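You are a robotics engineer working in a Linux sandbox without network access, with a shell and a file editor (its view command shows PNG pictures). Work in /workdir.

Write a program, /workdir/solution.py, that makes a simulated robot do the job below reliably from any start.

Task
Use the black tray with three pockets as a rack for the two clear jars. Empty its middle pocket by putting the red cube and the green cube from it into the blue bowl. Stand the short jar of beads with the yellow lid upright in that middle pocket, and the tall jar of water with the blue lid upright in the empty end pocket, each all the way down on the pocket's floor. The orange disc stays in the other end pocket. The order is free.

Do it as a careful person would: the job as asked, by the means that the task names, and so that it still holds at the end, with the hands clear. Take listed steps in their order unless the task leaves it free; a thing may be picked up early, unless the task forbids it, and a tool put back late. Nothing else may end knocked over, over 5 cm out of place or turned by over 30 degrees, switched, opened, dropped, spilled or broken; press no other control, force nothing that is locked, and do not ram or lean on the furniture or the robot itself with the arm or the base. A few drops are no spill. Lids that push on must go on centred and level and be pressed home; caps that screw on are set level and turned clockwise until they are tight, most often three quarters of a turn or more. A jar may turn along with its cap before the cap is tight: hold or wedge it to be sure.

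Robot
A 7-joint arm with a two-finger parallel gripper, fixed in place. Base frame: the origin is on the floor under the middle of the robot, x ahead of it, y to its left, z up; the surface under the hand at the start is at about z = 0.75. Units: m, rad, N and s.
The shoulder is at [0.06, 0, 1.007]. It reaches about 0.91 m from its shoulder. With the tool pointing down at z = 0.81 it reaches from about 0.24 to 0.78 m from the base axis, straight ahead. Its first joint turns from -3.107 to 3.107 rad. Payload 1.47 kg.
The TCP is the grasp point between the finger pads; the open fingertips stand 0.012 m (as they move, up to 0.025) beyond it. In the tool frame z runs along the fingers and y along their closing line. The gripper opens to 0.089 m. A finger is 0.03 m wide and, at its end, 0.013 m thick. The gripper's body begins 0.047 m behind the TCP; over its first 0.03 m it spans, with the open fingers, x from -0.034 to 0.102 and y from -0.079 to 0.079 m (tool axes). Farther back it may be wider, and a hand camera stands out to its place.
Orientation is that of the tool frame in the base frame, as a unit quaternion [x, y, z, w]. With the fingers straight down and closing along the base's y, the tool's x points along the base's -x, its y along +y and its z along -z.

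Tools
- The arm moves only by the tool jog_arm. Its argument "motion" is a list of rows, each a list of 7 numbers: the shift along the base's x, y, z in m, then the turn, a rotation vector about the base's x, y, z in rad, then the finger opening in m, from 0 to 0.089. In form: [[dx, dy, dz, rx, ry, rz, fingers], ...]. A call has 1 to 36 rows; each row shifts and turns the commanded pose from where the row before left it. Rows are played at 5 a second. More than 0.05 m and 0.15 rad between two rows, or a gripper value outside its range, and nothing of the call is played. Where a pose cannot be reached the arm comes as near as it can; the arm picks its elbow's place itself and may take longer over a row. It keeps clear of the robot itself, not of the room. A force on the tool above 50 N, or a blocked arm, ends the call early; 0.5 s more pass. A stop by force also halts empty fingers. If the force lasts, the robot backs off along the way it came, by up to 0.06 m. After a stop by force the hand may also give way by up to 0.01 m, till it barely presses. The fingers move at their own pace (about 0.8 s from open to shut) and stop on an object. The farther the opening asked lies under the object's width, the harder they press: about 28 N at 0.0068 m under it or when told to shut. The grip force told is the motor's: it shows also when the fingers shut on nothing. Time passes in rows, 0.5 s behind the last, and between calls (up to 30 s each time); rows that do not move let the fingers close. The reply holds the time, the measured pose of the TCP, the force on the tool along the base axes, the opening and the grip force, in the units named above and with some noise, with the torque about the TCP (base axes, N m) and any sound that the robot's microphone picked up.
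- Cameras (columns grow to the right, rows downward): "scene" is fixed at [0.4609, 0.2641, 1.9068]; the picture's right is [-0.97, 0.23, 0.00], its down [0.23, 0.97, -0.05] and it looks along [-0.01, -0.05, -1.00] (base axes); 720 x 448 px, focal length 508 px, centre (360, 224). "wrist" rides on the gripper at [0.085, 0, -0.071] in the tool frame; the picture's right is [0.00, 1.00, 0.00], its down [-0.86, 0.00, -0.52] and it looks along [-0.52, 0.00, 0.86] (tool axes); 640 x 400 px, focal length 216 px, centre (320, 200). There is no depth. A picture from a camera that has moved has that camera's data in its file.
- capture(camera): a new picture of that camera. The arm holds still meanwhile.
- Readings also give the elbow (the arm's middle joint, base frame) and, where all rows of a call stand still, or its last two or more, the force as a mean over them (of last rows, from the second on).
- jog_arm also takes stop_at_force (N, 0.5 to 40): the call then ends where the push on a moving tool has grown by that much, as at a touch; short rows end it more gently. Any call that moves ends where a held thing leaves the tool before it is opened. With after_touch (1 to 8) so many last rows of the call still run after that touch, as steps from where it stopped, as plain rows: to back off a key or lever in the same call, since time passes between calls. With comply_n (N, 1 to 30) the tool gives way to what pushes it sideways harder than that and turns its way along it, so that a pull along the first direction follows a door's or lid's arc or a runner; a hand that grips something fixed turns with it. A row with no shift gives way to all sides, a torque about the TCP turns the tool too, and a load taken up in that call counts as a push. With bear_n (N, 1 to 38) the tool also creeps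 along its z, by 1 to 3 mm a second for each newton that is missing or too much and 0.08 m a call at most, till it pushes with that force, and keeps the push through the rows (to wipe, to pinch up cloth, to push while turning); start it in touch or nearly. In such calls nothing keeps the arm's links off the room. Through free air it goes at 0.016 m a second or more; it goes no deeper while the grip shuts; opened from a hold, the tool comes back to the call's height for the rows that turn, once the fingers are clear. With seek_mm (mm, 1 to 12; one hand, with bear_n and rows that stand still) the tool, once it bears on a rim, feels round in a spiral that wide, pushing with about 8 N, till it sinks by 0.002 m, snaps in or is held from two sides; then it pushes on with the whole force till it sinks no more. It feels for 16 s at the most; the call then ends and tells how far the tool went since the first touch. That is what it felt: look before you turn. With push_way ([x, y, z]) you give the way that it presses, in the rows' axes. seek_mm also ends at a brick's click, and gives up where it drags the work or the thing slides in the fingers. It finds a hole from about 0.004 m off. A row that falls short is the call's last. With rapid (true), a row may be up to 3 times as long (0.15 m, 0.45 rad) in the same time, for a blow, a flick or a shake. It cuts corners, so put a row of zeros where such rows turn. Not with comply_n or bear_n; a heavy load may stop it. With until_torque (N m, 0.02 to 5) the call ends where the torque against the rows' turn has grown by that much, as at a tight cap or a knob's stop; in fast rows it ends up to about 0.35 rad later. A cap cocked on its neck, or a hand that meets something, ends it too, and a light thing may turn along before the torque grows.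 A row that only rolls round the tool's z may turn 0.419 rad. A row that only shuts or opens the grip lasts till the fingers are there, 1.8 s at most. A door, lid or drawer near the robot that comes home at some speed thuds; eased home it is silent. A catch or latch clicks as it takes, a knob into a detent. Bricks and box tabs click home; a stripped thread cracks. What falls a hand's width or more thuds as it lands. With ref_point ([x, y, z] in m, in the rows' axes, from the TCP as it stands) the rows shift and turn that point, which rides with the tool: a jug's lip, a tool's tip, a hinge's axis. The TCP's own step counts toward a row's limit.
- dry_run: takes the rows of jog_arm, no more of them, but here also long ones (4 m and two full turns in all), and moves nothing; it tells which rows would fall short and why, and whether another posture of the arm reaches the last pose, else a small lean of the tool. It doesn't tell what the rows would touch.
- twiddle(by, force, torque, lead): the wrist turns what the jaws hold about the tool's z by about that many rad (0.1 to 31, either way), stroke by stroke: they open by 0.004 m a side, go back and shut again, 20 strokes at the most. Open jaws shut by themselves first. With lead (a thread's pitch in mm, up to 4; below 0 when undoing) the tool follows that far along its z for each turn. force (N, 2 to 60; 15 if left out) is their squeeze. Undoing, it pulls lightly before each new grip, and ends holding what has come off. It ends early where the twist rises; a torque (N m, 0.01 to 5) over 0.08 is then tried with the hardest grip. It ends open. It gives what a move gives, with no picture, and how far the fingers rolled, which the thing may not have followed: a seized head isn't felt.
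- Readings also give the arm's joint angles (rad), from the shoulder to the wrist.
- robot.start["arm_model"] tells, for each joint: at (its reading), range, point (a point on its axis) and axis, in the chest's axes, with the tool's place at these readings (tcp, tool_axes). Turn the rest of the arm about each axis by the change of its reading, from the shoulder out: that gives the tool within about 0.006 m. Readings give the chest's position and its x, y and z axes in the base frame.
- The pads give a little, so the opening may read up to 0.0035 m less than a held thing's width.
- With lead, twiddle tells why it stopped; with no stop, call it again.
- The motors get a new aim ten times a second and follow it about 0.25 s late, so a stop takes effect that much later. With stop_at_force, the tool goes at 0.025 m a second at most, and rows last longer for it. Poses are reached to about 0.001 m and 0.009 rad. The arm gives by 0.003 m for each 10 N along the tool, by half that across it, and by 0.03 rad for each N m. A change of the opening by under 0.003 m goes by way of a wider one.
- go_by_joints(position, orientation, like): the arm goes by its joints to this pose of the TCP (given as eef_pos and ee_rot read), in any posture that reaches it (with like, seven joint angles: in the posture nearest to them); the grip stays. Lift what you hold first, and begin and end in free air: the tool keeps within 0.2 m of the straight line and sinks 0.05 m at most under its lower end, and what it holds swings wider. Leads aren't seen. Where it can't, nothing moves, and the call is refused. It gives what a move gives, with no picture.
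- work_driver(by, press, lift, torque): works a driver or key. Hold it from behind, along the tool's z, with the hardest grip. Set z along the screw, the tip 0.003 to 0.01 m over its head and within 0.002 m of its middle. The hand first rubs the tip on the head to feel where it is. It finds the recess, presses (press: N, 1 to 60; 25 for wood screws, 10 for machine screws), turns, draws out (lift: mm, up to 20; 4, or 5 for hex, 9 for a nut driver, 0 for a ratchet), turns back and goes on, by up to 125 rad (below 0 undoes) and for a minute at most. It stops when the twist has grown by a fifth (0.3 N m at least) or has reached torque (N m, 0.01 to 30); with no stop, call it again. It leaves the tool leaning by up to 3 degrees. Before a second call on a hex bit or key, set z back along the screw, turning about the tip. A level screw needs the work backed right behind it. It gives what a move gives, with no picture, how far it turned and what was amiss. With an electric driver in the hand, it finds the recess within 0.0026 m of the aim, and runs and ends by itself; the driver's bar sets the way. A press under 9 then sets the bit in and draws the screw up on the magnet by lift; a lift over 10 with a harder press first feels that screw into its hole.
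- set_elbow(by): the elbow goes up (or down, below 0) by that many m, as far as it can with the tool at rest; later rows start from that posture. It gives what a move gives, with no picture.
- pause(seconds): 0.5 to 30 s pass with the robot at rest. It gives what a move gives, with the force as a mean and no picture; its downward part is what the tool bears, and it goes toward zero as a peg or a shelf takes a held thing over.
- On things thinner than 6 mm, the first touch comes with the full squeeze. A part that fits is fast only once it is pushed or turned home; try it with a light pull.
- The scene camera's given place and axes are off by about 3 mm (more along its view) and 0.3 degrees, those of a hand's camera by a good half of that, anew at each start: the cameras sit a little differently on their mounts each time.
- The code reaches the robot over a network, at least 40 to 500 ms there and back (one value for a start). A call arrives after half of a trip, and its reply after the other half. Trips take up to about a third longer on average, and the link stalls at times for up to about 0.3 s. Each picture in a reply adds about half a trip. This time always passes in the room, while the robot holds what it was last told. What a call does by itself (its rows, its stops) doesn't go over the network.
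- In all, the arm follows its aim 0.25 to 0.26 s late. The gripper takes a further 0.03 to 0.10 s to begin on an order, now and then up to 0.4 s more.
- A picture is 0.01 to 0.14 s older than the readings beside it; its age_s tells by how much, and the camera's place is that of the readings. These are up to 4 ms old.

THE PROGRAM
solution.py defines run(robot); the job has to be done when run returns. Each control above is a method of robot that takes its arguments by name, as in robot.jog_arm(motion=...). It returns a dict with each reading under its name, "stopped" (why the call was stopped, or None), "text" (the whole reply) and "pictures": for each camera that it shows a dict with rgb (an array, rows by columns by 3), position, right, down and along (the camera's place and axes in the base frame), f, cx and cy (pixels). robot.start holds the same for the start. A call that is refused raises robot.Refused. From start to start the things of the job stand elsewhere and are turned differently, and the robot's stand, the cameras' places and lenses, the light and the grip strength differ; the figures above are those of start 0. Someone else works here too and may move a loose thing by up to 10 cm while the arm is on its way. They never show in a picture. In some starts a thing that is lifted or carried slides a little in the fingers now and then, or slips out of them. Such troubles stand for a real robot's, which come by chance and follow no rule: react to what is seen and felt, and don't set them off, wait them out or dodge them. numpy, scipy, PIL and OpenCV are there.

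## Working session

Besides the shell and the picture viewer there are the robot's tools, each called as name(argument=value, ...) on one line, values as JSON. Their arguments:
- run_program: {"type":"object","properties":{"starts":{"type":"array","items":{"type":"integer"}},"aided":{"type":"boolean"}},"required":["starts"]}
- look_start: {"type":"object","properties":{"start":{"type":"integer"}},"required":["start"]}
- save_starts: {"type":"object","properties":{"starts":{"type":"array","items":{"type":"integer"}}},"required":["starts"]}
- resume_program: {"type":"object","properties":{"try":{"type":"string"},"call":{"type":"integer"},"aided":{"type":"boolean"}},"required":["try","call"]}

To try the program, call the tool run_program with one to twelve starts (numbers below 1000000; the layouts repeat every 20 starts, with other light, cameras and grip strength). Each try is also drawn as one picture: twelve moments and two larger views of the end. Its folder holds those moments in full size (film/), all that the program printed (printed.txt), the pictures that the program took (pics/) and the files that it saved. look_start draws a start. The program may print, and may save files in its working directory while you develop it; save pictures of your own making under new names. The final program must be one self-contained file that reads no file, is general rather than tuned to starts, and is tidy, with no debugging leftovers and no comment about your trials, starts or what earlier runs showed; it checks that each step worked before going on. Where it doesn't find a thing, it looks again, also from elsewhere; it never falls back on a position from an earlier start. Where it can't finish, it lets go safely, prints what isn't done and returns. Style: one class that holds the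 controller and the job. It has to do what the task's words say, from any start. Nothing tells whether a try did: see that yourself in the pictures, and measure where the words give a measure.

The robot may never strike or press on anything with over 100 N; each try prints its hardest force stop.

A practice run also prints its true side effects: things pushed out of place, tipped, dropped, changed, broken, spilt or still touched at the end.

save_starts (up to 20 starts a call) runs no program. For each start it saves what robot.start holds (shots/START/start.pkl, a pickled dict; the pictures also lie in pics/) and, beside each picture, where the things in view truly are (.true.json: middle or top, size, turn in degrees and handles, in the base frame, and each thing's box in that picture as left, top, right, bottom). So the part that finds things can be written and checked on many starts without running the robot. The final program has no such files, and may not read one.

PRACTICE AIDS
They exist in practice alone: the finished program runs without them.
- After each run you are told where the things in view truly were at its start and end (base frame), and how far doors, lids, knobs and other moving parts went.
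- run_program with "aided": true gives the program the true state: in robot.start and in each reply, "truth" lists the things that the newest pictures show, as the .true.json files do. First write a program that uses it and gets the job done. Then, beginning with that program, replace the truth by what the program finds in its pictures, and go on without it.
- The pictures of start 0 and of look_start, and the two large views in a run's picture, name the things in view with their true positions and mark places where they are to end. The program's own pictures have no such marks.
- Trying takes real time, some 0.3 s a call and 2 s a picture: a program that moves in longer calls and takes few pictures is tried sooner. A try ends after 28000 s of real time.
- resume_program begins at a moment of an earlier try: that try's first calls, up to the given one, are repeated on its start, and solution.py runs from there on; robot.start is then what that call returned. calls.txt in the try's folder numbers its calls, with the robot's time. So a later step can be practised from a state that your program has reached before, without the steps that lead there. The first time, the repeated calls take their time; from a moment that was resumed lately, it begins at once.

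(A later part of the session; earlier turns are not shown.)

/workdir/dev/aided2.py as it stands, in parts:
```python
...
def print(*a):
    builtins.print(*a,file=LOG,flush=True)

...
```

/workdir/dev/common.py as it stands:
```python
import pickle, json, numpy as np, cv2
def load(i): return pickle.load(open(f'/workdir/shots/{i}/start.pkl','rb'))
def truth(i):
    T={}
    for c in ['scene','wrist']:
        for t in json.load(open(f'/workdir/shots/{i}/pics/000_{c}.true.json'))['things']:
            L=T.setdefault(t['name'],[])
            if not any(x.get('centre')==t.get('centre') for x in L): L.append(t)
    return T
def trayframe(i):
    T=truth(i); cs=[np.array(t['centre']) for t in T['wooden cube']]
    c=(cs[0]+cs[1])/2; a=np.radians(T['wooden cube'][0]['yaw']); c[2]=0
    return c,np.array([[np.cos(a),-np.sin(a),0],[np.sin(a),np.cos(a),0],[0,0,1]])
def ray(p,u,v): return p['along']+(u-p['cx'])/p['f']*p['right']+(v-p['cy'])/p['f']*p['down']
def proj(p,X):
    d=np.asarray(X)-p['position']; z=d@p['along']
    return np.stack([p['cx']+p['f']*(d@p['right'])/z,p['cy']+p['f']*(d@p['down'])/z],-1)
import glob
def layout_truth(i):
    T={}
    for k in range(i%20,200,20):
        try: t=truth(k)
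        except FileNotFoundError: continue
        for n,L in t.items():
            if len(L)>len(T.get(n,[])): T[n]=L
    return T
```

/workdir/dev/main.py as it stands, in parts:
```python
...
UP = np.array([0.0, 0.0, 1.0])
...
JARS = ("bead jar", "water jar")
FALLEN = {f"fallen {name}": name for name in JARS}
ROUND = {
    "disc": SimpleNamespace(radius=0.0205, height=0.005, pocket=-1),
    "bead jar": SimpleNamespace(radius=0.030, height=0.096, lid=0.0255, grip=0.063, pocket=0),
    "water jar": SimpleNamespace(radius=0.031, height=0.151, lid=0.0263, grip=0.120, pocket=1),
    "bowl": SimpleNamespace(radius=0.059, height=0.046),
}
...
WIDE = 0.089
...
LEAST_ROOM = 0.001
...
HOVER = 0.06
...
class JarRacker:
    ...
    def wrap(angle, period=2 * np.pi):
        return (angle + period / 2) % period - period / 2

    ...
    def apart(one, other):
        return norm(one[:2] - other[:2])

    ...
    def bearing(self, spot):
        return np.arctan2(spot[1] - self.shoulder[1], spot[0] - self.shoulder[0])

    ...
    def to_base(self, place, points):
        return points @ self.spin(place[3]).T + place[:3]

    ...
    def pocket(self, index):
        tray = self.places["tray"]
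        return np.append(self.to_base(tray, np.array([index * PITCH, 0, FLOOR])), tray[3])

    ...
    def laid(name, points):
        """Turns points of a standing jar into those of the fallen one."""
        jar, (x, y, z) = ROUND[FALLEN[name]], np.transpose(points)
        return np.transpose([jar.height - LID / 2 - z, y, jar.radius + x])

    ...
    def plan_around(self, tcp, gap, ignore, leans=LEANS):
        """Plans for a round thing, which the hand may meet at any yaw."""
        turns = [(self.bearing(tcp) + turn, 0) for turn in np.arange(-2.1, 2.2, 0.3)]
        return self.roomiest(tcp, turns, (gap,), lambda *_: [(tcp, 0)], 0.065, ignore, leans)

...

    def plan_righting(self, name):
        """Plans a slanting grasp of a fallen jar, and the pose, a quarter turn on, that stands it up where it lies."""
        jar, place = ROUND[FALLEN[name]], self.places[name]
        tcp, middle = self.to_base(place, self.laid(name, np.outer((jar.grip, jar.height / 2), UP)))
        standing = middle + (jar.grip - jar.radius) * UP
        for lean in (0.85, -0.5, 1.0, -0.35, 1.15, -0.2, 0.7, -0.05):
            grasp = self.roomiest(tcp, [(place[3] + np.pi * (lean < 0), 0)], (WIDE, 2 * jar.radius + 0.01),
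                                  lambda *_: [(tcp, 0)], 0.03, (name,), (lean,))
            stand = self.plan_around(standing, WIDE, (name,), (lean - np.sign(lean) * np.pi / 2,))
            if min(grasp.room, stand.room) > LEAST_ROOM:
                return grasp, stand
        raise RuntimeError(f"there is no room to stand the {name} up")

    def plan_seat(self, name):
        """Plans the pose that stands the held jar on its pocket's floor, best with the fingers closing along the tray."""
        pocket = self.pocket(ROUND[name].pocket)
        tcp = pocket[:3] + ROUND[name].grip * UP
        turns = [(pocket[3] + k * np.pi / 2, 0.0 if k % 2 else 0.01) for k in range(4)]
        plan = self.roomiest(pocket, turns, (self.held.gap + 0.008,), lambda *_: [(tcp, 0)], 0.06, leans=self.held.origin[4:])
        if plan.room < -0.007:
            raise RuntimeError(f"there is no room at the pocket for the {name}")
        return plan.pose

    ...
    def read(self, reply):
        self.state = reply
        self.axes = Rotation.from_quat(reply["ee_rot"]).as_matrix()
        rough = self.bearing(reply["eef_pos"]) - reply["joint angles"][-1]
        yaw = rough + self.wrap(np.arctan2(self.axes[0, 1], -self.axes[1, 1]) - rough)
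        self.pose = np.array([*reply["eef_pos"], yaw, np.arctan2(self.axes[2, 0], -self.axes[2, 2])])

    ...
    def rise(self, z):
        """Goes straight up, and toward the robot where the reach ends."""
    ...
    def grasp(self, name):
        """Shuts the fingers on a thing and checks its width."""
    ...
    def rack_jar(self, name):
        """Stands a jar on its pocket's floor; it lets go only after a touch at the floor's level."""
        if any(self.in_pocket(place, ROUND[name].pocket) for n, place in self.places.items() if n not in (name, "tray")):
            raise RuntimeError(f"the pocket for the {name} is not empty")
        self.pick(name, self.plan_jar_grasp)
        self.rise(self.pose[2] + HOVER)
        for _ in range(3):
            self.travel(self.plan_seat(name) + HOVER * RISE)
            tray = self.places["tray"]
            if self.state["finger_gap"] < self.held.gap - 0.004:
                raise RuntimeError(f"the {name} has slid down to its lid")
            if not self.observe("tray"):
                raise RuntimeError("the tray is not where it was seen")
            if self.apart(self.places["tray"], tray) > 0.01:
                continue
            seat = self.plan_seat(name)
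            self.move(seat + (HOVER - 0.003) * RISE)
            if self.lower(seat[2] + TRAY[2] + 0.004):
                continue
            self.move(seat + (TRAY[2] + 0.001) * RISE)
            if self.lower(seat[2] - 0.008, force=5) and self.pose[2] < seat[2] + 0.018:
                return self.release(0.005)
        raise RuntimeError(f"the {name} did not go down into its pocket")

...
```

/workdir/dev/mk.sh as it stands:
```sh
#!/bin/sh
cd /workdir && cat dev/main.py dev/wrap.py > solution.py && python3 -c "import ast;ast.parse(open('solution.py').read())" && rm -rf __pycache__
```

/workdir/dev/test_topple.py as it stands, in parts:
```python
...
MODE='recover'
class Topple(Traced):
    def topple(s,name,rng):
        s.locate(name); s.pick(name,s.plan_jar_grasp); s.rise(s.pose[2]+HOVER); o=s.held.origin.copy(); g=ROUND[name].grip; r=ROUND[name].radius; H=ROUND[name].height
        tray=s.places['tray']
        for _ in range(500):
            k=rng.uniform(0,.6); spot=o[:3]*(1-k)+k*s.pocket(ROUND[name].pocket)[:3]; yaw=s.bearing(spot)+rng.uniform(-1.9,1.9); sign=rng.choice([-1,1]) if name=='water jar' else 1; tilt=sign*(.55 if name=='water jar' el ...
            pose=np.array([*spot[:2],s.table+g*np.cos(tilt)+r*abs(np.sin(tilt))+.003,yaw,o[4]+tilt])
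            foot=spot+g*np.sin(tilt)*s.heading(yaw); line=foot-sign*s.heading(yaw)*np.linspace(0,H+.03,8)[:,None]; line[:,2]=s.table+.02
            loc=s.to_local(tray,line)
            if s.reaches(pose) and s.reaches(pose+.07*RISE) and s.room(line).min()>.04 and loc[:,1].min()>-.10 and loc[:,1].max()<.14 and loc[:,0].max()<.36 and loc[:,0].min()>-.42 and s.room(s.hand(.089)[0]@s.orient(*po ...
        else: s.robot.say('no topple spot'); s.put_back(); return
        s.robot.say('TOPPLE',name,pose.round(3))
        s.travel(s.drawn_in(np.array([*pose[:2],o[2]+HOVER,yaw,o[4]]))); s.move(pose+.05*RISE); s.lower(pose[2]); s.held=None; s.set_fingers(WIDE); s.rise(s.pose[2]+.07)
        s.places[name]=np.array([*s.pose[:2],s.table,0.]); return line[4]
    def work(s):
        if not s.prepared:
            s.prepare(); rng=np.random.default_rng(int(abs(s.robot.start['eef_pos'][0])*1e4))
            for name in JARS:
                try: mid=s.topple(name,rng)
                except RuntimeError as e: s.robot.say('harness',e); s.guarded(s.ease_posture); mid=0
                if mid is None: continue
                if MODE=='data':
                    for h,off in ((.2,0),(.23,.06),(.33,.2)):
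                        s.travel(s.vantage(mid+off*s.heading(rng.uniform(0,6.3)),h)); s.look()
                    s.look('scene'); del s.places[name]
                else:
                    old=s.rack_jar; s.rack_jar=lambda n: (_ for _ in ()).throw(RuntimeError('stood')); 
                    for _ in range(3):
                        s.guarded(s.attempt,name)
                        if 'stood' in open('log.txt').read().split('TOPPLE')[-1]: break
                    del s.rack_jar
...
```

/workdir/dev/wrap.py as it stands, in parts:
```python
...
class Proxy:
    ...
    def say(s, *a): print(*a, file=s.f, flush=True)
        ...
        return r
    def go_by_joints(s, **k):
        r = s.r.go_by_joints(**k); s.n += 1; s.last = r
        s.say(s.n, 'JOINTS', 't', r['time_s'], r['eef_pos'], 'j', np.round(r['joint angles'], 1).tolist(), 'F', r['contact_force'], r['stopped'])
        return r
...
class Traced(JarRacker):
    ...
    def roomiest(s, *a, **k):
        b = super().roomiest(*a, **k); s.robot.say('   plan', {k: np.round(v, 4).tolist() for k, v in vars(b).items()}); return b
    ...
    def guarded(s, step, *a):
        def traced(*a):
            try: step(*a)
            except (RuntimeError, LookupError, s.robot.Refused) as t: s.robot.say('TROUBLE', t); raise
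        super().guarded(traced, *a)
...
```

run_program(starts=[101,110,113], aided=true)

```text
start 101: the program ran to its end; ended at 185 s after 103 calls; force stops 0; side effects: none; picture: runs/020_start101/film.png
truly, at the start (base frame, m): wooden cube middle [0.312, 0.383, 0.766], turned -45.0 degrees; sample bowl middle [0.472, 0.685, 0.773], turned 140.0 degrees; wooden cube middle [0.281, 0.352, 0.766], turned -45.0 degrees; bead jar middle [0.122, 0.443, 0.796], turned 105.0 degrees; sorting tray middle compartment top [0.297, 0.368, 0.753], turned -45.0 degrees; water jar middle [0.617, 0.096, 0.824], turned 117.0 degrees; sorting tray right compartment top [0.349, 0.315, 0.753], turned -45.0 degrees; bead jar lid middle [0.122, 0.443, 0.839], turned 105.0 degrees; disc piece middle [0.245, 0.42, 0.756], turned -45.0 degrees; black sorting tray middle [0.297, 0.368, 0.766], turned -45.0 degrees
truly, at the end (base frame, m): wooden cube middle [0.312, 0.383, 0.766], turned -45.0 degrees; sample bowl middle [0.472, 0.685, 0.773], turned 140.0 degrees; wooden cube middle [0.281, 0.352, 0.766], turned -45.0 degrees; bead jar middle [0.12, 0.445, 0.796], turned 104.0 degrees; sorting tray middle compartment top [0.297, 0.368, 0.753], turned -45.0 degrees; water jar middle [0.468, 0.27, 0.824], turned 130.0 degrees; sorting tray right compartment top [0.349, 0.315, 0.753], turned -45.0 degrees; water jar lid middle [0.468, 0.27, 0.894], turned 130.0 degrees; trainer mains plug middle [0.534, 0.456, 0.795], turned -45.0 degrees; black sorting tray middle [0.297, 0.368, 0.766], turned -45.0 degrees; sponge middle [0.424, 0.538, 0.766]; disc piece middle [0.245, 0.42, 0.756], turned -45.0 degrees; left latch lever middle [0.775, 0.103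, 0.822], turned to -0.0 degrees (shut 0.0, open 110.0); left latch loop middle [0.775, 0.104, 0.809], turned to 0.0 degrees (shut 0.0, open 170.0); trainer mains cord middle [0.788, 0.366, 0.77]
truly, parts that move: left latch lever turns from 0 (shut) to 110 (open) degrees: -0 at the start, -0 to -0 on the way, -0 at the end; ribbon cable turns from -70 (shut) to 70 (open) degrees: 0 at the start, 0 to 0 on the way, 0 at the end; ribbon cable turns from -70 (shut) to 70 (open) degrees: -0 at the start, -0 to -0 on the way, -0 at the end; left latch loop turns from 0 (shut) to 170 (open) degrees: 0 at the start, 0 to 0 on the way, 0 at the end; carrying handle turns from 0 (shut) to 90 (open) degrees: -0 at the start, -0 to -0 on the way, -0 at the end; top right parts cabinet drawer slides from 0 (shut) to 125 (open) mm: 0 at the start, 0 to 0 on the way, 0 at the end; middle right parts cabinet drawer slides from 0 (shut) to 125 (open) mm: 0 at the start, 0 to 0 on the way, 0 at the end; top middle parts cabinet drawer slides from 0 (shut) to 125 (open) mm: 0 at the start, 0 to 0 on the way, 0 at the end
Trouble: stood.

start 110: the program ran to its end; ended at 260 s after 162 calls; force stops 0; side effects: none; picture: runs/020_start110/film.png
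truly, at the start (base frame, m): wooden cube middle [0.489, 0.277, 0.766], turned -45.0 degrees; sample bowl middle [0.352, 0.64, 0.774], turned -127.0 degrees; wooden cube middle [0.458, 0.246, 0.766], turned -45.0 degrees; bead jar middle [0.132, 0.561, 0.796], turned 138.0 degrees; sorting tray middle compartment top [0.474, 0.262, 0.753], turned -45.0 degrees; water jar middle [0.607, 0.013, 0.824], turned 120.0 degrees; sorting tray right compartment top [0.525, 0.209, 0.753], turned -45.0 degrees; disc piece middle [0.422, 0.314, 0.756], turned -45.0 degrees; bead jar lid middle [0.132, 0.561, 0.839], turned 138.0 degrees; black sorting tray middle [0.474, 0.262, 0.766], turned -45.0 degrees; cleaning cloth middle [0.37, 0.637, 0.763]; sponge middle [0.601, 0.432, 0.766]; trainer mains plug middle [0.711, 0.35, 0.795], turned -45.0 degrees
truly, at the end (base frame, m): wooden cube middle [0.489, 0.277, 0.766], turned -45.0 degrees; sample bowl middle [0.352, 0.64, 0.774], turned -127.0 degrees; wooden cube middle [0.458, 0.246, 0.766], turned -45.0 degrees; bead jar middle [0.236, 0.473, 0.779], turned 176.0 degrees; sorting tray middle compartment top [0.474, 0.262, 0.753], turned -45.0 degrees; water jar middle [0.622, 0.04, 0.824], turned 109.0 degrees; sorting tray right compartment top [0.525, 0.209, 0.753], turned -45.0 degrees; water jar lid middle [0.622, 0.04, 0.894], turned 109.0 degrees; black sorting tray middle [0.474, 0.262, 0.766], turned -45.0 degrees; disc piece middle [0.422, 0.314, 0.756], turned -45.0 degrees
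Trouble: the fallen bead jar slipped out.
Trouble: a pose was out of reach.
Trouble: a pose was out of reach.
Trouble: stood.

start 113: the program ran to its end; ended at 233 s after 146 calls; force stops 0; side effects: none; picture: runs/020_start113/film.png
truly, at the start (base frame, m): wooden cube middle [0.56, 0.277, 0.766], turned -45.0 degrees; sample bowl middle [0.576, 0.585, 0.773], turned -31.0 degrees; wooden cube middle [0.529, 0.246, 0.766], turned -45.0 degrees; bead jar middle [0.291, 0.459, 0.796], turned -11.0 degrees; sorting tray middle compartment top [0.544, 0.262, 0.753], turned -45.0 degrees; water jar middle [0.635, 0.066, 0.824], turned 75.0 degrees; sorting tray right compartment top [0.596, 0.209, 0.753], turned -45.0 degrees; bead jar lid middle [0.291, 0.459, 0.839], turned -11.0 degrees; disc piece middle [0.493, 0.314, 0.756], turned -45.0 degrees; black sorting tray middle [0.544, 0.262, 0.766], turned -45.0 degrees; cleaning cloth middle [0.437, 0.637, 0.763]; sponge middle [0.672, 0.431, 0.766]; water jar lid middle [0.635, 0.066, 0.894], turned 75.0 degrees
truly, at the end (base frame, m): wooden cube middle [0.559, 0.285, 0.766], turned -43.0 degrees; sample bowl middle [0.576, 0.585, 0.773], turned -31.0 degrees; wooden cube middle [0.528, 0.254, 0.766], turned -43.0 degrees; bead jar middle [0.347, 0.428, 0.796], turned -20.0 degrees; sorting tray middle compartment top [0.542, 0.275, 0.753], turned -42.0 degrees; water jar middle [0.58, 0.05, 0.824], turned -71.0 degrees; sorting tray right compartment top [0.597, 0.226, 0.753], turned -42.0 degrees; water jar lid middle [0.58, 0.05, 0.894], turned -71.0 degrees; black sorting tray middle [0.542, 0.275, 0.766], turned -42.0 degrees; disc piece middle [0.49, 0.321,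 0.756], turned -42.0 degrees
truly, parts that move: left latch lever turns from 0 (shut) to 110 (open) degrees: -0 at the start, -0 to -0 on the way, -0 at the end
Trouble: stood.
Trouble: stood.
```

```bash
cd /workdir && for d in runs/018_*; do echo == $d; grep "TOPPLE\|slant\|MOVED\|TROUBLE\|harness\|<set_down\|heard" $d/log.txt | cut -c1-120; done
```

```text
== runs/018_*grep: runs/018_*/log.txt: No such file or directory
```

```bash
cd /workdir; for d in runs/020_*; do echo == $d; grep "TOPPLE\|slant \|MOVED\|TROUBLE\|harness\|lower<set_down\|heard" $d/log.txt | grep -v "^[0-9]* slant" | cut -c1-120; done; grep -B7 "out of reach, app" runs/020_start110/log.txt | cut -c1-330 | head -20
```

```text
== runs/020_start101
39 shift<lower<set_down 3 t 79.2 [0.1211, 0.4463, 0.8145] j [-0.6, -0.4, 2.1, 2.3, 0.5, 0.7, -0.4] e 1.2688 F [0.0, 0.0,
TOPPLE water jar [ 0.457  0.228  0.872  1.014 -0.548]
  MOVED water jar [-0.156  0.167 -0.043] to [0.461, 0.263, 0.781] tilt 90 tcp [0.277 0.339 0.951] held None
   slant 0.09
   slant -0.09
96 shift<lower<set_down 3 t 173.4 [0.4612, 0.2663, 0.8721] j [1.0, 0.4, -0.5, 2.8, -0.1, -1.1, 0.2] e 1.2665 F [0.0, 0.2
  MOVED water jar [0.007 0.007 0.043] to [0.468, 0.27, 0.824] tilt 0 tcp [0.432 0.245 0.981] held None
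TROUBLE stood
== runs/020_start110
TOPPLE bead jar [0.234 0.472 0.8   1.463 1.304]
  MOVED bead jar [ 0.106 -0.081 -0.016] to [0.238, 0.48, 0.78] tilt 90 tcp [0.443 0.241 0.951] held None
TROUBLE the fallen bead jar slipped out
  MOVED bead jar [ 0.002 -0.008  0.   ] to [0.24, 0.472, 0.78] tilt 90 tcp [0.441 0.244 0.951] held None
TROUBLE a pose was out of reach
73 shift<lower<set_down 3 t 124.0 [0.2367, 0.4542, 0.7839] j [2.7, -1.3, -1.9, 2.4, -2.5, 0.5, 1.2] e 1.066 F [0.9, 0.1,
TROUBLE a pose was out of reach
96 shift<lower<set_down 3 t 162.9 [0.2349, 0.4579, 0.781] j [2.7, -1.3, -1.9, 2.4, -2.5, 0.5, 1.1] e 1.0576 F [-0.1, -0.
TOPPLE water jar [ 0.587  0.062  0.873 -0.965 -0.55 ]
115 set_fingers<topple<work 1 t 197.3 [0.5862, 0.0634, 0.8738] j [0.4, 0.6, -0.6, 1.6, 0.7, 1.5, 0.6] e 1.2174 F [0.2, -
  MOVED water jar [ 0.003  0.027 -0.043] to [0.61, 0.04, 0.781] tilt 90 tcp [0.442 0.244 0.95 ] held None
   slant 0.62
   slant 0.07
155 shift<lower<set_down 3 t 251.7 [0.6126, 0.0397, 0.8741] j [0.3, 0.2, -0.2, 2.2, 0.1, 0.3, -0.1] e 1.2845 F [-0.2, 0.
  MOVED water jar [0.012 0.    0.043] to [0.622, 0.04, 0.824] tilt 0 tcp [0.548 0.034 0.981] held None
TROUBLE stood
== runs/020_start113
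TOPPLE bead jar [0.344 0.418 0.799 1.762 1.302]
  MOVED bead jar [ 0.052 -0.032 -0.016] to [0.343, 0.427, 0.78] tilt 90 tcp [0.513 0.244 0.95 ] held None
   slant -0.02
   slant -0.05
77 shift<lower<set_down 3 t 129.8 [0.3446, 0.4253, 0.8156] j [0.6, 1.0, 0.7, 1.1, -0.4, 1.8, 0.3] e 1.1273 F [0.6, 0.1, 
  MOVED bead jar [0.004 0.001 0.016] to [0.347, 0.428, 0.796] tilt 0 tcp [0.324 0.397 0.95 ] held None
TROUBLE stood
TOPPLE water jar [ 0.632  0.079  0.872 -0.504  0.556]
  MOVED wooden cube [-0.001  0.008  0.   ] to [0.559, 0.285, 0.766] tilt 0 tcp [0.513 0.243 0.951] held None
  MOVED wooden cube [-0.001  0.008  0.   ] to [0.528, 0.254, 0.766] tilt 0 tcp [0.513 0.243 0.951] held None
  MOVED water jar [-0.06  -0.014 -0.043] to [0.575, 0.052, 0.781] tilt 90 tcp [0.513 0.243 0.951] held None
  MOVED black sorting tray [-0.002  0.013  0.   ] to [0.542, 0.275, 0.766] tilt 0 tcp [0.513 0.243 0.951] held None
  MOVED disc piece [-0.003  0.007  0.   ] to [0.49, 0.321, 0.756] tilt 0 tcp [0.513 0.243 0.951] held None
   slant 0.02
   slant -0.13
139 shift<lower<set_down 3 t 221.3 [0.5731, 0.0522, 0.8709] j [0.0, 0.7, -0.1, 1.3, 0.3, 1.7, 0.4] e 1.1911 F [-0.2, 0.1
  MOVED water jar [ 0.005 -0.002  0.043] to [0.58, 0.05, 0.824] tilt 0 tcp [0.541 0.046 0.981] held None
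TROUBLE stood
62 move<travel<right_jar 5 t 105.1 [0.2403, 0.4549, 0.9501] j [2.3, -0.4, -1.1, 2.7, 0.3, -0.2, -0.7] e 1.2888 F [0.5, -0.2, 0.1] g 0.0887  
63 move<travel<right_jar 4 t 106.6 [0.2395, 0.4557, 0.8417] j [3.1, -0.7, -1.9, 2.7, 0.3, -0.6, -0.9] e 1.2295 F [-0.5, -0.5, 0.3] g 0.0887  
64 move<right_jar<attempt 1 t 107.4 [0.2372, 0.4552, 0.8356] j [3.1, -0.7, -1.9, 2.7, 0.4, -0.7, -1.0] e 1.2129 F [-0.1, 0.2, 0.0] g 0.0887  
65 shift<lower<right_jar 2 t 110.1 [0.2381, 0.4531, 0.7809] j [3.1, -1.3, -1.8, 2.6, 0.6, -0.9, -1.6] e 1.0757 F [0.5, -0.8, -0.4] g 0.0887  
66 set_fingers<grasp<right_jar 1 t 111.8 [0.2373, 0.4529, 0.7805] j [3.1, -1.3, -1.8, 2.6, 0.6, -0.9, -1.6] e 1.077 F [-0.1, -1.2, -0.7] g 0.058  
67 shift<rise<right_jar 4 t 113.2 [0.2377, 0.4548, 0.8392] j [3.0, -1.1, -1.6, 2.6, 0.8, -0.8, -1.6] e 1.134 F [0.4, 0.7, -0.8] g 0.058  
68 shift<rise<travel 2 t 114.1 [0.2386, 0.455, 0.8748] j [2.9, -1.0, -1.5, 2.6, 1.0, -0.8, -1.7] e 1.1666 F [-1.1, 0.7, -0.4] g 0.058  
69 move<travel<right_jar 10 t 117.5 [0.241, 0.4687, 0.8749] j [3.1, -0.9, -1.6, 2.1, -1.0, 1.2, 0.4] e 1.1874 F [0.6, 0.6, -1.3] g 0.058  [('out of reach, approached as far as the arm can', 'row 9 (row 9: joint 1 at its end (1 is at the shoulder); short by 0.001 m and 0.07 rad)')]
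--
85 move<travel<right_jar 5 t 142.4 [0.237, 0.4578, 0.9513] j [2.3, -0.4, -1.1, 2.7, 0.4, -0.2, -0.8] e 1.2865 F [0.9, -0.4, 0.9] g 0.0891  
86 move<travel<right_jar 4 t 143.8 [0.2376, 0.457, 0.8409] j [3.1, -0.6, -1.9, 2.7, 0.2, -0.6, -0.9] e 1.2326 F [0.7, 0.5, -0.3] g 0.0891  
87 move<right_jar<attempt 1 t 144.5 [0.2353, 0.4562, 0.8357] j [3.1, -0.7, -1.9, 2.7, 0.3, -0.6, -1.0] e 1.2211 F [0.1, -0.2, -0.1] g 0.0891  
88 shift<lower<right_jar 2 t 147.2 [0.2349, 0.4586, 0.7808] j [3.1, -1.3, -1.8, 2.6, 0.6, -0.9, -1.7] e 1.067 F [-0.2, -1.1, -0.2] g 0.0891  
89 set_fingers<grasp<right_jar 1 t 148.9 [0.2351, 0.4587, 0.781] j [3.1, -1.3, -1.8, 2.6, 0.6, -0.9, -1.7] e 1.067 F [-0.1, -0.6, 0.8] g 0.0577  
90 shift<rise<right_jar 4 t 150.3 [0.2344, 0.4568, 0.8398] j [3.0, -1.2, -1.6, 2.6, 0.8, -0.9, -1.7] e 1.1208 F [-1.2, 0.1, -0.6] g 0.0577  
91 shift<rise<travel 2 t 151.2 [0.2348, 0.4569, 0.8746] j [2.9, -1.1, -1.5, 2.6, 1.0, -0.8, -1.7] e 1.1505 F [-0.8, 0.5, -1.0] g 0.0577  
92 move<travel<right_jar 10 t 155.2 [0.2383, 0.4708, 0.8758] j [3.1, -0.9, -1.6, 2.1, -1.0, 1.2, 0.4] e 1.1822 F [-0.6, 0.0, -1.2] g 0.0577  [('out of reach, approached as far as the arm can', 'row 9 (row 9: joint 1 at its end (1 is at the shoulder); short by 0.001 m and 0.052 rad)')]
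```

```bash
cd /workdir && python3 - <<'EOF'
p='dev/main.py'; s=open(p).read()
s=s.replace('''        self.rise(self.pose[2] + HOVER)
        for yaw, lean in ((grasp.pose[3], 0), (stand.pose[3], 0), stand.pose[3:]):
''','''        self.rise(self.pose[2] + HOVER)
        self.read(self.robot.set_elbow(by=0.3))
        for yaw, lean in ((grasp.pose[3], 0), (stand.pose[3], 0), stand.pose[3:]):
''')
s=s.replace("for lean in (0.85, -0.5, 1.0, -0.35, 1.15, -0.2, 0.7, -0.05):","for lean in (0.75, -0.5, 0.9, -0.35, 1.05, -0.2, 1.2, -0.05):")
open(p,'w').write(s)
p='dev/wrap.py'; s=open(p).read()
s=s.replace("    def go_by_joints(s, **k):","""    def set_elbow(s, **k):
        r = s.r.set_elbow(**k); s.n += 1; s.last = r
        s.say(s.n, 'ELBOW', 't', r['time_s'], r['eef_pos'], 'j', np.round(r['joint angles'], 1).tolist(), 'F', r['contact_force'], r['stopped'])
        return r
    def go_by_joints(s, **k):""")
open(p,'w').write(s)
EOF
cat dev/main.py dev/wrap.py dev/test_topple.py > solution.py
```

```text
(no output)
```

run_program(starts=[110,114], aided=true)

```text
start 110: the program ran to its end; ended at 181 s after 113 calls; force stops 0; side effects: none; picture: runs/021_start110/film.png
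truly, at the start (base frame, m): wooden cube middle [0.489, 0.277, 0.766], turned -45.0 degrees; sample bowl middle [0.352, 0.64, 0.774], turned -127.0 degrees; wooden cube middle [0.458, 0.246, 0.766], turned -45.0 degrees; bead jar middle [0.132, 0.561, 0.796], turned 138.0 degrees; sorting tray middle compartment top [0.474, 0.262, 0.753], turned -45.0 degrees; water jar middle [0.607, 0.013, 0.824], turned 120.0 degrees; sorting tray right compartment top [0.525, 0.209, 0.753], turned -45.0 degrees; disc piece middle [0.422, 0.314, 0.756], turned -45.0 degrees; bead jar lid middle [0.132, 0.561, 0.839], turned 138.0 degrees; black sorting tray middle [0.474, 0.262, 0.766], turned -45.0 degrees; cleaning cloth middle [0.37, 0.637, 0.763]; sponge middle [0.601, 0.432, 0.766]; trainer mains plug middle [0.711, 0.35, 0.795], turned -45.0 degrees
truly, at the end (base frame, m): wooden cube middle [0.489, 0.277, 0.766], turned -45.0 degrees; sample bowl middle [0.352, 0.64, 0.774], turned -127.0 degrees; wooden cube middle [0.458, 0.246, 0.766], turned -45.0 degrees; bead jar middle [0.238, 0.479, 0.78], turned 176.0 degrees; sorting tray middle compartment top [0.474, 0.262, 0.753], turned -45.0 degrees; water jar middle [0.607, 0.011, 0.824], turned 119.0 degrees; sorting tray right compartment top [0.525, 0.209, 0.753], turned -45.0 degrees; water jar lid middle [0.607, 0.011, 0.894], turned 119.0 degrees; black sorting tray middle [0.474, 0.262, 0.766], turned -45.0 degrees
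Trouble: a pose was out of reach.
Trouble: a pose was out of reach.
Trouble: a pose was out of reach.
Trouble: stood.

start 114: the program ran to its end; ended at 219 s after 146 calls; force stops 0; side effects: none; picture: runs/021_start114/film.png
truly, at the start (base frame, m): wooden cube middle [0.489, 0.206, 0.766], turned -45.0 degrees; sample bowl middle [0.492, 0.485, 0.773], turned 64.0 degrees; wooden cube middle [0.458, 0.175, 0.766], turned -45.0 degrees; bead jar middle [0.26, 0.318, 0.796], turned 89.0 degrees; sorting tray middle compartment top [0.474, 0.191, 0.753], turned -45.0 degrees; water jar middle [0.536, -0.025, 0.824], turned 91.0 degrees; sorting tray right compartment top [0.526, 0.138, 0.753], turned -45.0 degrees; bead jar lid middle [0.26, 0.318, 0.839], turned 89.0 degrees; cleaning cloth middle [0.366, 0.566, 0.763]; disc piece middle [0.422, 0.243, 0.756], turned -45.0 degrees; spray bottle trigger middle [0.441, 0.804, 0.975], turned to -0.0 degrees (shut 0.0, open 20.0); sponge middle [0.601, 0.361, 0.766]; black sorting tray middle [0.474, 0.191, 0.766], turned -45.0 degrees
truly, at the end (base frame, m): wooden cube middle [0.489, 0.206, 0.766], turned -45.0 degrees; sample bowl middle [0.492, 0.485, 0.773], turned 64.0 degrees; wooden cube middle [0.458, 0.175, 0.766], turned -45.0 degrees; bead jar middle [0.277, 0.317, 0.796], turned 101.0 degrees; sorting tray middle compartment top [0.474, 0.191, 0.753], turned -45.0 degrees; water jar middle [0.555, -0.019, 0.824], turned 103.0 degrees; sorting tray right compartment top [0.526, 0.138, 0.753], turned -45.0 degrees; water jar lid middle [0.555, -0.019, 0.894], turned 103.0 degrees; black sorting tray middle [0.474, 0.191, 0.766], turned -45.0 degrees; trainer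 mains plug middle [0.711, 0.279, 0.795], turned -45.0 degrees; disc piece middle [0.422, 0.243, 0.756], turned -45.0 degrees
truly, parts that move: spray bottle trigger turns from 0 (shut) to 20 (open) degrees: -0 at the start, -0 to -0 on the way, -0 at the end
Trouble: stood.
Trouble: stood.
```

```bash
cd /workdir && for d in $(ls -d runs/* | tail -2); do echo == $d; grep "TOPPLE\|slant \|MOVED\|TROUBLE\|harness\|ELBOW\|grasp<right\|heard" $d/log.txt | grep -v "^[0-9]* slant" | cut -c1-130; done
```

```text
== runs/021_start110
TOPPLE bead jar [0.234 0.472 0.8   1.464 1.301]
  MOVED bead jar [ 0.107 -0.082 -0.016] to [0.239, 0.479, 0.78] tilt 90 tcp [0.444 0.242 0.951] held None
51 set_fingers<grasp<right_jar 1 t 84.1 [0.2366, 0.4626, 0.7812] j [-1.4, -0.8, 2.2, 2.5, -0.9, -1.0, 0.7] e 1.1973 F [-0.4, -0.1,
53 ELBOW t 87.0 [0.2357, 0.4633, 0.8414] j [-2.1, -0.3, 3.0, 2.6, -0.9, -0.5, 0.4] F [0.1, 0.2, -1.0] None
TROUBLE a pose was out of reach
TROUBLE a pose was out of reach
TROUBLE a pose was out of reach
harness the water jar slipped out
TROUBLE stood
== runs/021_start114
TOPPLE bead jar [ 0.268  0.316  0.8   -0.625  1.304]
  MOVED bead jar [ 0.019  0.002 -0.016] to [0.279, 0.32, 0.78] tilt 90 tcp [0.443 0.179 0.952] held None
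51 set_fingers<grasp<right_jar 1 t 91.2 [0.2651, 0.3294, 0.7799] j [-0.9, -0.6, 2.2, 2.3, -0.3, 0.8, 2.2] e 1.2375 F [-0.5, -0.9, 
53 ELBOW t 93.7 [0.2657, 0.3274, 0.8419] j [-0.8, -0.3, 2.1, 2.3, -0.5, 1.0, 2.3] F [-0.9, 0.2, -1.4] None
   slant 0.07
   slant -0.04
  MOVED bead jar [-0.002 -0.003  0.016] to [0.277, 0.317, 0.796] tilt 0 tcp [0.258 0.291 0.952] held None
TROUBLE stood
TOPPLE water jar [ 0.533  0.013  0.873 -0.695 -0.548]
98 set_fingers<topple<work 1 t 158.4 [0.5311, 0.0128, 0.8721] j [0.3, 0.5, -0.5, 1.7, 0.5, 1.5, 0.3] e 1.2407 F [-0.3, 0.4, -0.8] 
  MOVED water jar [ 0.015  0.006 -0.043] to [0.551, -0.019, 0.781] tilt 90 tcp [0.443 0.176 0.949] held None
114 set_fingers<grasp<right_jar 1 t 181.7 [0.5848, -0.0524, 0.7829] j [0.2, 0.8, -0.5, 1.5, 0.6, 1.4, 0.3] e 1.1746 F [-0.4, 1.5, 
116 ELBOW t 184.1 [0.5829, -0.0538, 0.8428] j [0.0, 0.7, -0.4, 1.5, 0.5, 1.5, 0.4] F [-0.3, -0.1, -3.9] None
   slant 0.47
   slant -0.04
  MOVED water jar [0.004 0.    0.043] to [0.555, -0.019, 0.824] tilt 0 tcp [ 0.501 -0.02   0.98 ] held None
TROUBLE stood
```

```bash
cd /workdir && sed -n '/TOPPLE bead/,/harness/p' runs/021_start110/log.txt | grep -v "PIC\|see\|plan" | sed -e 's/e [0-9.]* F \[[^]]*\]//' -e "s/('out of reach, approached as far as the arm can',//" | cut -c1-260 | sed -n '8,50p'; python3 -c "
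import sys; sys.path.insert(0,'dev')
from common import *
print(load(0)['arm_model'])"
```

```text
40 shift<rise<travel 3 t 67.5 [0.2337, 0.4699, 0.9513] j [0.3, 0.4, 0.7, 2.7, -0.5, -1.1, -0.2]  g 0.089  
41 move<travel<locate 14 t 71.1 [0.4436, 0.2418, 0.951] j [-1.1, -0.2, 1.5, 2.1, -2.7, -0.5, 2.7]  g 0.089  
  MOVED bead jar [ 0.107 -0.082 -0.016] to [0.239, 0.479, 0.78] tilt 90 tcp [0.444 0.242 0.951] held None
43 move<travel<locate 10 t 74.3 [0.221, 0.4375, 0.9531] j [-0.6, -0.3, 1.5, 2.1, -2.4, -0.7, 2.4]  g 0.089  
   miss! bead jar
45 move<travel<locate 1 t 75.4 [0.2209, 0.4364, 0.9505] j [-0.6, -0.3, 1.5, 2.1, -2.4, -0.6, 2.4]  g 0.089  
47 move<travel<right_jar 5 t 77.6 [0.2357, 0.4614, 0.95] j [-1.1, -0.1, 1.9, 2.3, -1.8, -0.5, 1.4]  g 0.089  
48 move<travel<right_jar 4 t 79.0 [0.237, 0.4622, 0.8405] j [-1.3, -0.5, 2.1, 2.5, -1.1, -0.8, 0.8]  g 0.089  
49 move<right_jar<attempt 1 t 79.7 [0.2362, 0.4629, 0.835] j [-1.3, -0.5, 2.1, 2.5, -1.1, -0.8, 0.8]  g 0.089  
50 shift<lower<right_jar 2 t 82.5 [0.2365, 0.4628, 0.7813] j [-1.4, -0.7, 2.2, 2.5, -0.9, -1.0, 0.7]  g 0.089  
51 set_fingers<grasp<right_jar 1 t 84.1 [0.2366, 0.4626, 0.7812] j [-1.4, -0.8, 2.2, 2.5, -0.9, -1.0, 0.7]  g 0.0579  
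52 shift<rise<right_jar 4 t 85.5 [0.2359, 0.4624, 0.8418] j [-1.3, -0.5, 2.1, 2.5, -1.1, -0.8, 0.8]  g 0.0579  
53 ELBOW t 87.0 [0.2357, 0.4633, 0.8414] j [-2.1, -0.3, 3.0, 2.6, -0.9, -0.5, 0.4] F [0.1, 0.2, -1.0] None
54 shift<rise<travel 2 t 88.2 [0.2357, 0.463, 0.8748] j [-2.1, -0.2, 3.0, 2.5, -1.2, -0.5, 0.7]  g 0.0579  
55 move<travel<right_jar 9 t 90.6 [0.2378, 0.4774, 0.873] j [-1.5, -0.9, 2.4, 1.3, -2.6, -1.2, 2.5]  g 0.0579  
56 move<travel<right_jar 4 t 92.0 [0.2377, 0.4776, 0.8748] j [-1.6, -0.8, 2.5, 1.2, -2.6, -1.2, 2.2]  g 0.0579  
57 move<travel<right_jar 10 t 93.6 [0.238, 0.4775, 0.8744] j [-1.7, -1.2, 2.6, 0.6, -2.8, -1.7, 2.4]  g 0.0579  [ 'row 5 (row 5: joint 6 at its end (1 is at the shoulder); short by 0.001 m and 0.122 rad)')]
TROUBLE a pose was out of reach
58 move<travel<put_back 13 t 96.9 [0.2359, 0.4618, 0.8744] j [-1.8, -0.2, 2.7, 2.5, -1.2, -0.5, 0.7]  g 0.0579  
59 move<travel<put_back 2 t 98.0 [0.2373, 0.4629, 0.8417] j [-1.8, -0.3, 2.6, 2.5, -1.0, -0.6, 0.6]  g 0.0579  
60 move<put_back<guarded 2 t 98.9 [0.2368, 0.4623, 0.8211] j [-1.7, -0.4, 2.6, 2.5, -0.9, -0.7, 0.5]  g 0.0579  
61 shift<lower<set_down 3 t 101.3 [0.2368, 0.463, 0.7866] j [-1.7, -0.5, 2.6, 2.5, -0.8, -0.8, 0.4]  g 0.0579 stopped in row 3: the force on the tool changed by as much a 
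62 set_fingers<release<set_down 1 t 102.2 [0.2369, 0.4631, 0.7868] j [-1.7, -0.5, 2.6, 2.5, -0.8, -0.8, 0.4]  g 0.0657  
63 shift<rise<release 3 t 103.5 [0.2372, 0.4626, 0.859] j [-1.7, -0.3, 2.6, 2.5, -1.1, -0.6, 0.7]  g 0.0657  
64 shift<rise<ease_posture 8 t 105.6 [0.2358, 0.4618, 1.0797] j [-1.5, 0.0, 2.5, 1.8, -2.7, -0.7, 2.4]  g 0.0657  
65 JOINTS t 111.8 [0.2374, 0.4674, 1.081] j [1.2, 0.1, 0.0, 1.6, -0.0, 1.4, 0.0] F [-0.3, -1.0, -0.1] None
ATTEMPT bead jar
66 move<travel<locate 10 t 114.4 [0.4431, 0.2427, 1.0826] j [0.8, -0.5, -0.2, 2.4, -0.2, 0.7, 0.1]  g 0.0883  
67 move<travel<locate 5 t 116.0 [0.4416, 0.2447, 0.9496] j [0.8, -0.3, -0.2, 2.6, -0.2, 0.3, 0.2]  g 0.0883  
69 move<travel<locate 10 t 119.0 [0.2247, 0.4405, 0.9499] j [1.3, -0.3, -0.1, 2.6, -0.1, 0.3, 0.0]  g 0.0883  
   miss! bead jar
71 move<travel<locate 1 t 120.0 [0.2253, 0.4443, 0.951] j [1.3, -0.2, -0.1, 2.6, -0.1, 0.3, 0.0]  g 0.0883  
73 move<travel<locate 2 t 121.3 [0.2208, 0.4048, 0.9532] j [1.2, -0.4, -0.1, 2.7, -0.1, 0.3, 0.0]  g 0.0883  
75 move<travel<right_jar 5 t 123.3 [0.2375, 0.462, 0.952] j [2.1, -0.3, -0.9, 2.6, 0.4, -0.0, -0.7]  g 0.0883  
76 move<travel<right_jar 4 t 124.6 [0.2362, 0.4623, 0.842] j [3.1, -0.6, -1.8, 2.6, 0.6, -0.4, -1.1]  g 0.0883  
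77 move<right_jar<attempt 1 t 125.4 [0.2374, 0.4616, 0.836] j [3.1, -1.0, -1.6, 2.5, 1.0, -0.7, -1.7]  g 0.0883  
78 shift<lower<right_jar 2 t 126.2 [0.2377, 0.4616, 0.8324] j [3.1, -1.0, -1.6, 2.5, 1.0, -0.8, -1.8]  g 0.0883  [ 'row 1 (row 1: joint 1 at its end (1 is at the shoulder); short by 0.024 m and 0.0 rad)')]
TROUBLE a pose was out of reach
79 shift<rise<ease_posture 9 t 128.6 [0.2347, 0.4603, 1.0806] j [3.0, -0.9, -1.1, 1.9, 1.9, -1.1, -2.5]  g 0.0883  
80 JOINTS t 132.9 [0.2375, 0.4675, 1.0811] j [1.2, 0.1, 0.0, 1.6, 0.0, 1.4, -0.0] F [0.8, -0.6, -1.5] None
ATTEMPT bead jar
81 move<travel<locate 10 t 135.6 [0.4427, 0.2425, 1.0811] j [0.8, -0.5, -0.2, 2.4, -0.2, 0.7, 0.1]  g 0.0883  
82 move<travel<locate 5 t 137.1 [0.4386, 0.2424, 0.9495] j [0.8, -0.3, -0.2, 2.7, -0.2, 0.3, 0.2]  g 0.0883  
{'at': [0.70825, -0.04171, 0.00262, 1.90642, 0.0, 1.27688, -2.43107], 'range': [[-3.05433, 3.05433], [-2.02458, 2.05949], [-3.05433, 3.05433], [-0.05236, 3.15905], [-3.05433, 3.05433], [-1.65806, 3.10669], [-3.05433, 3.05433]], 'point': [[0.06, 0.0, 0.0], [0.06, 0.0, 0.0], [0.0507, -0.0079, 0.2927], [0.0905, 0.0263, 0.2949], [0.3559, 0.2549, 0.2699], [0.3559, 0.2549, 0.2699], [0.4135, 0.3044, 0.1729]], 'axis': [[0.0, 0.0, 1.0], [-0.6506, 0.7594, 0.0], [-0.0317, -0.0271, 0.9991], [-0.6526, 0.7577, -0.0001], [0.7252, 0.6246, -0.2897], [-0.6526, 0.7577, -0.0001], [0.0001, 0.0, -1.0]], 'slides': [False, False, False, False, False, False, False], 'tcp': [0.4135, 0.3044, 0.0231], 'tool_axes': [[-1.0, -0.0004, -0.0001], [-0.0004, 1.0, 0.0], [0.0001, 0.0, -1.0]]}
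```

```bash
cd /workdir && python3 - <<'EOF'
p='dev/main.py'; s=open(p).read()
a=s.index('    def plan_righting(self'); b=s.index('    def plan_seat(self')
s=s[:a]+'''    def plan_righting(self, name):
        """Plans a slanting grasp of a fallen jar, and the pose, a quarter turn on, that stands it up where it lies.

        Near the robot the hand leans out only a little, lest the wrist come straight. It leans back only as far
        as its camera clears the table; the short jar, heavy at its foot, does the rest of the turn by itself.
        """
        jar, place = ROUND[FALLEN[name]], self.places[name]
        tcp, middle = self.to_base(place, self.laid(name, np.outer((jar.grip, jar.height / 2), UP)))
        standing = middle + (jar.grip - jar.radius) * UP
        most_out = 2.2 * max(self.apart(tcp, self.shoulder) - 0.36, 0.07)
        most_back = -np.arcsin(min(jar.grip / 0.085, 1))
        for lean in (0.75, -0.5, 0.9, 0.55, -0.35, 0.35, 1.05, -0.2, 0.15, -0.05):
            yaw = place[3] + np.pi * (lean < 0)
            if lean * np.cos(yaw - self.bearing(tcp)) > most_out:
                continue
            grasp = self.roomiest(tcp, [(yaw, 0)], (WIDE, 2 * jar.radius + 0.01), lambda *_: [(tcp, 0)], 0.03, (name,), (lean,))
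            stand = self.plan_around(standing, WIDE, (name,), (max(lean - np.sign(lean) * np.pi / 2, most_back),))
            if min(grasp.room, stand.room) > LEAST_ROOM:
                return grasp, stand
        raise RuntimeError(f"there is no room to stand the {name} up")

'''+s[b:]
s=s.replace("        self.read(self.robot.set_elbow(by=0.3))\n","")
open(p,'w').write(s)
s=open('dev/test_topple.py').read()
s=s.replace("k=rng.uniform(0,.6); spot=o[:3]*(1-k)+k*s.pocket(ROUND[name].pocket)[:3]; yaw=s.bearing(spot)+rng.uniform(-1.9,1.9); sign=rng.choice([-1,1]) if name=='water jar' else 1;","k=rng.uniform(0,.6); spot=o[:3]*(1-k)+k*s.pocket(ROUND[name].pocket)[:3]; yaw=s.bearing(spot)+rng.uniform(-1.9,1.9); sign=rng.choice([-1,1,1]) if name=='water jar' else 1;").replace("tilt=sign*(.55 if","tilt=sign*(.65 if").replace("            for name in JARS:\n","            for name in JARS:\n                s.guarded(s.ease_posture)\n").replace("                if MODE=='data':","                s.guarded(s.ease_posture)\n                if MODE=='data':")
open('dev/test_topple.py','w').write(s)
EOF
cat dev/main.py dev/wrap.py dev/test_topple.py > solution.py; cat > dev/tsum.sh <<'EOF'
for d in $(ls -d /workdir/runs/* | tail -$1); do echo == $d; grep "TOPPLE\|slant \|MOVED.*jar\|TROUBLE\|harness\|grasp<right\|release<set_down\|reach, app" $d/log.txt | grep -v "^[0-9]* slant" | sed -e 's/e [0-9.]* F \[[^]]*\]//' -e "s/('out of reach, approached as far as the arm can',//" -e 's/tcp .*//' | cut -c1-190; done
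EOF
```

```text
(no output)
```

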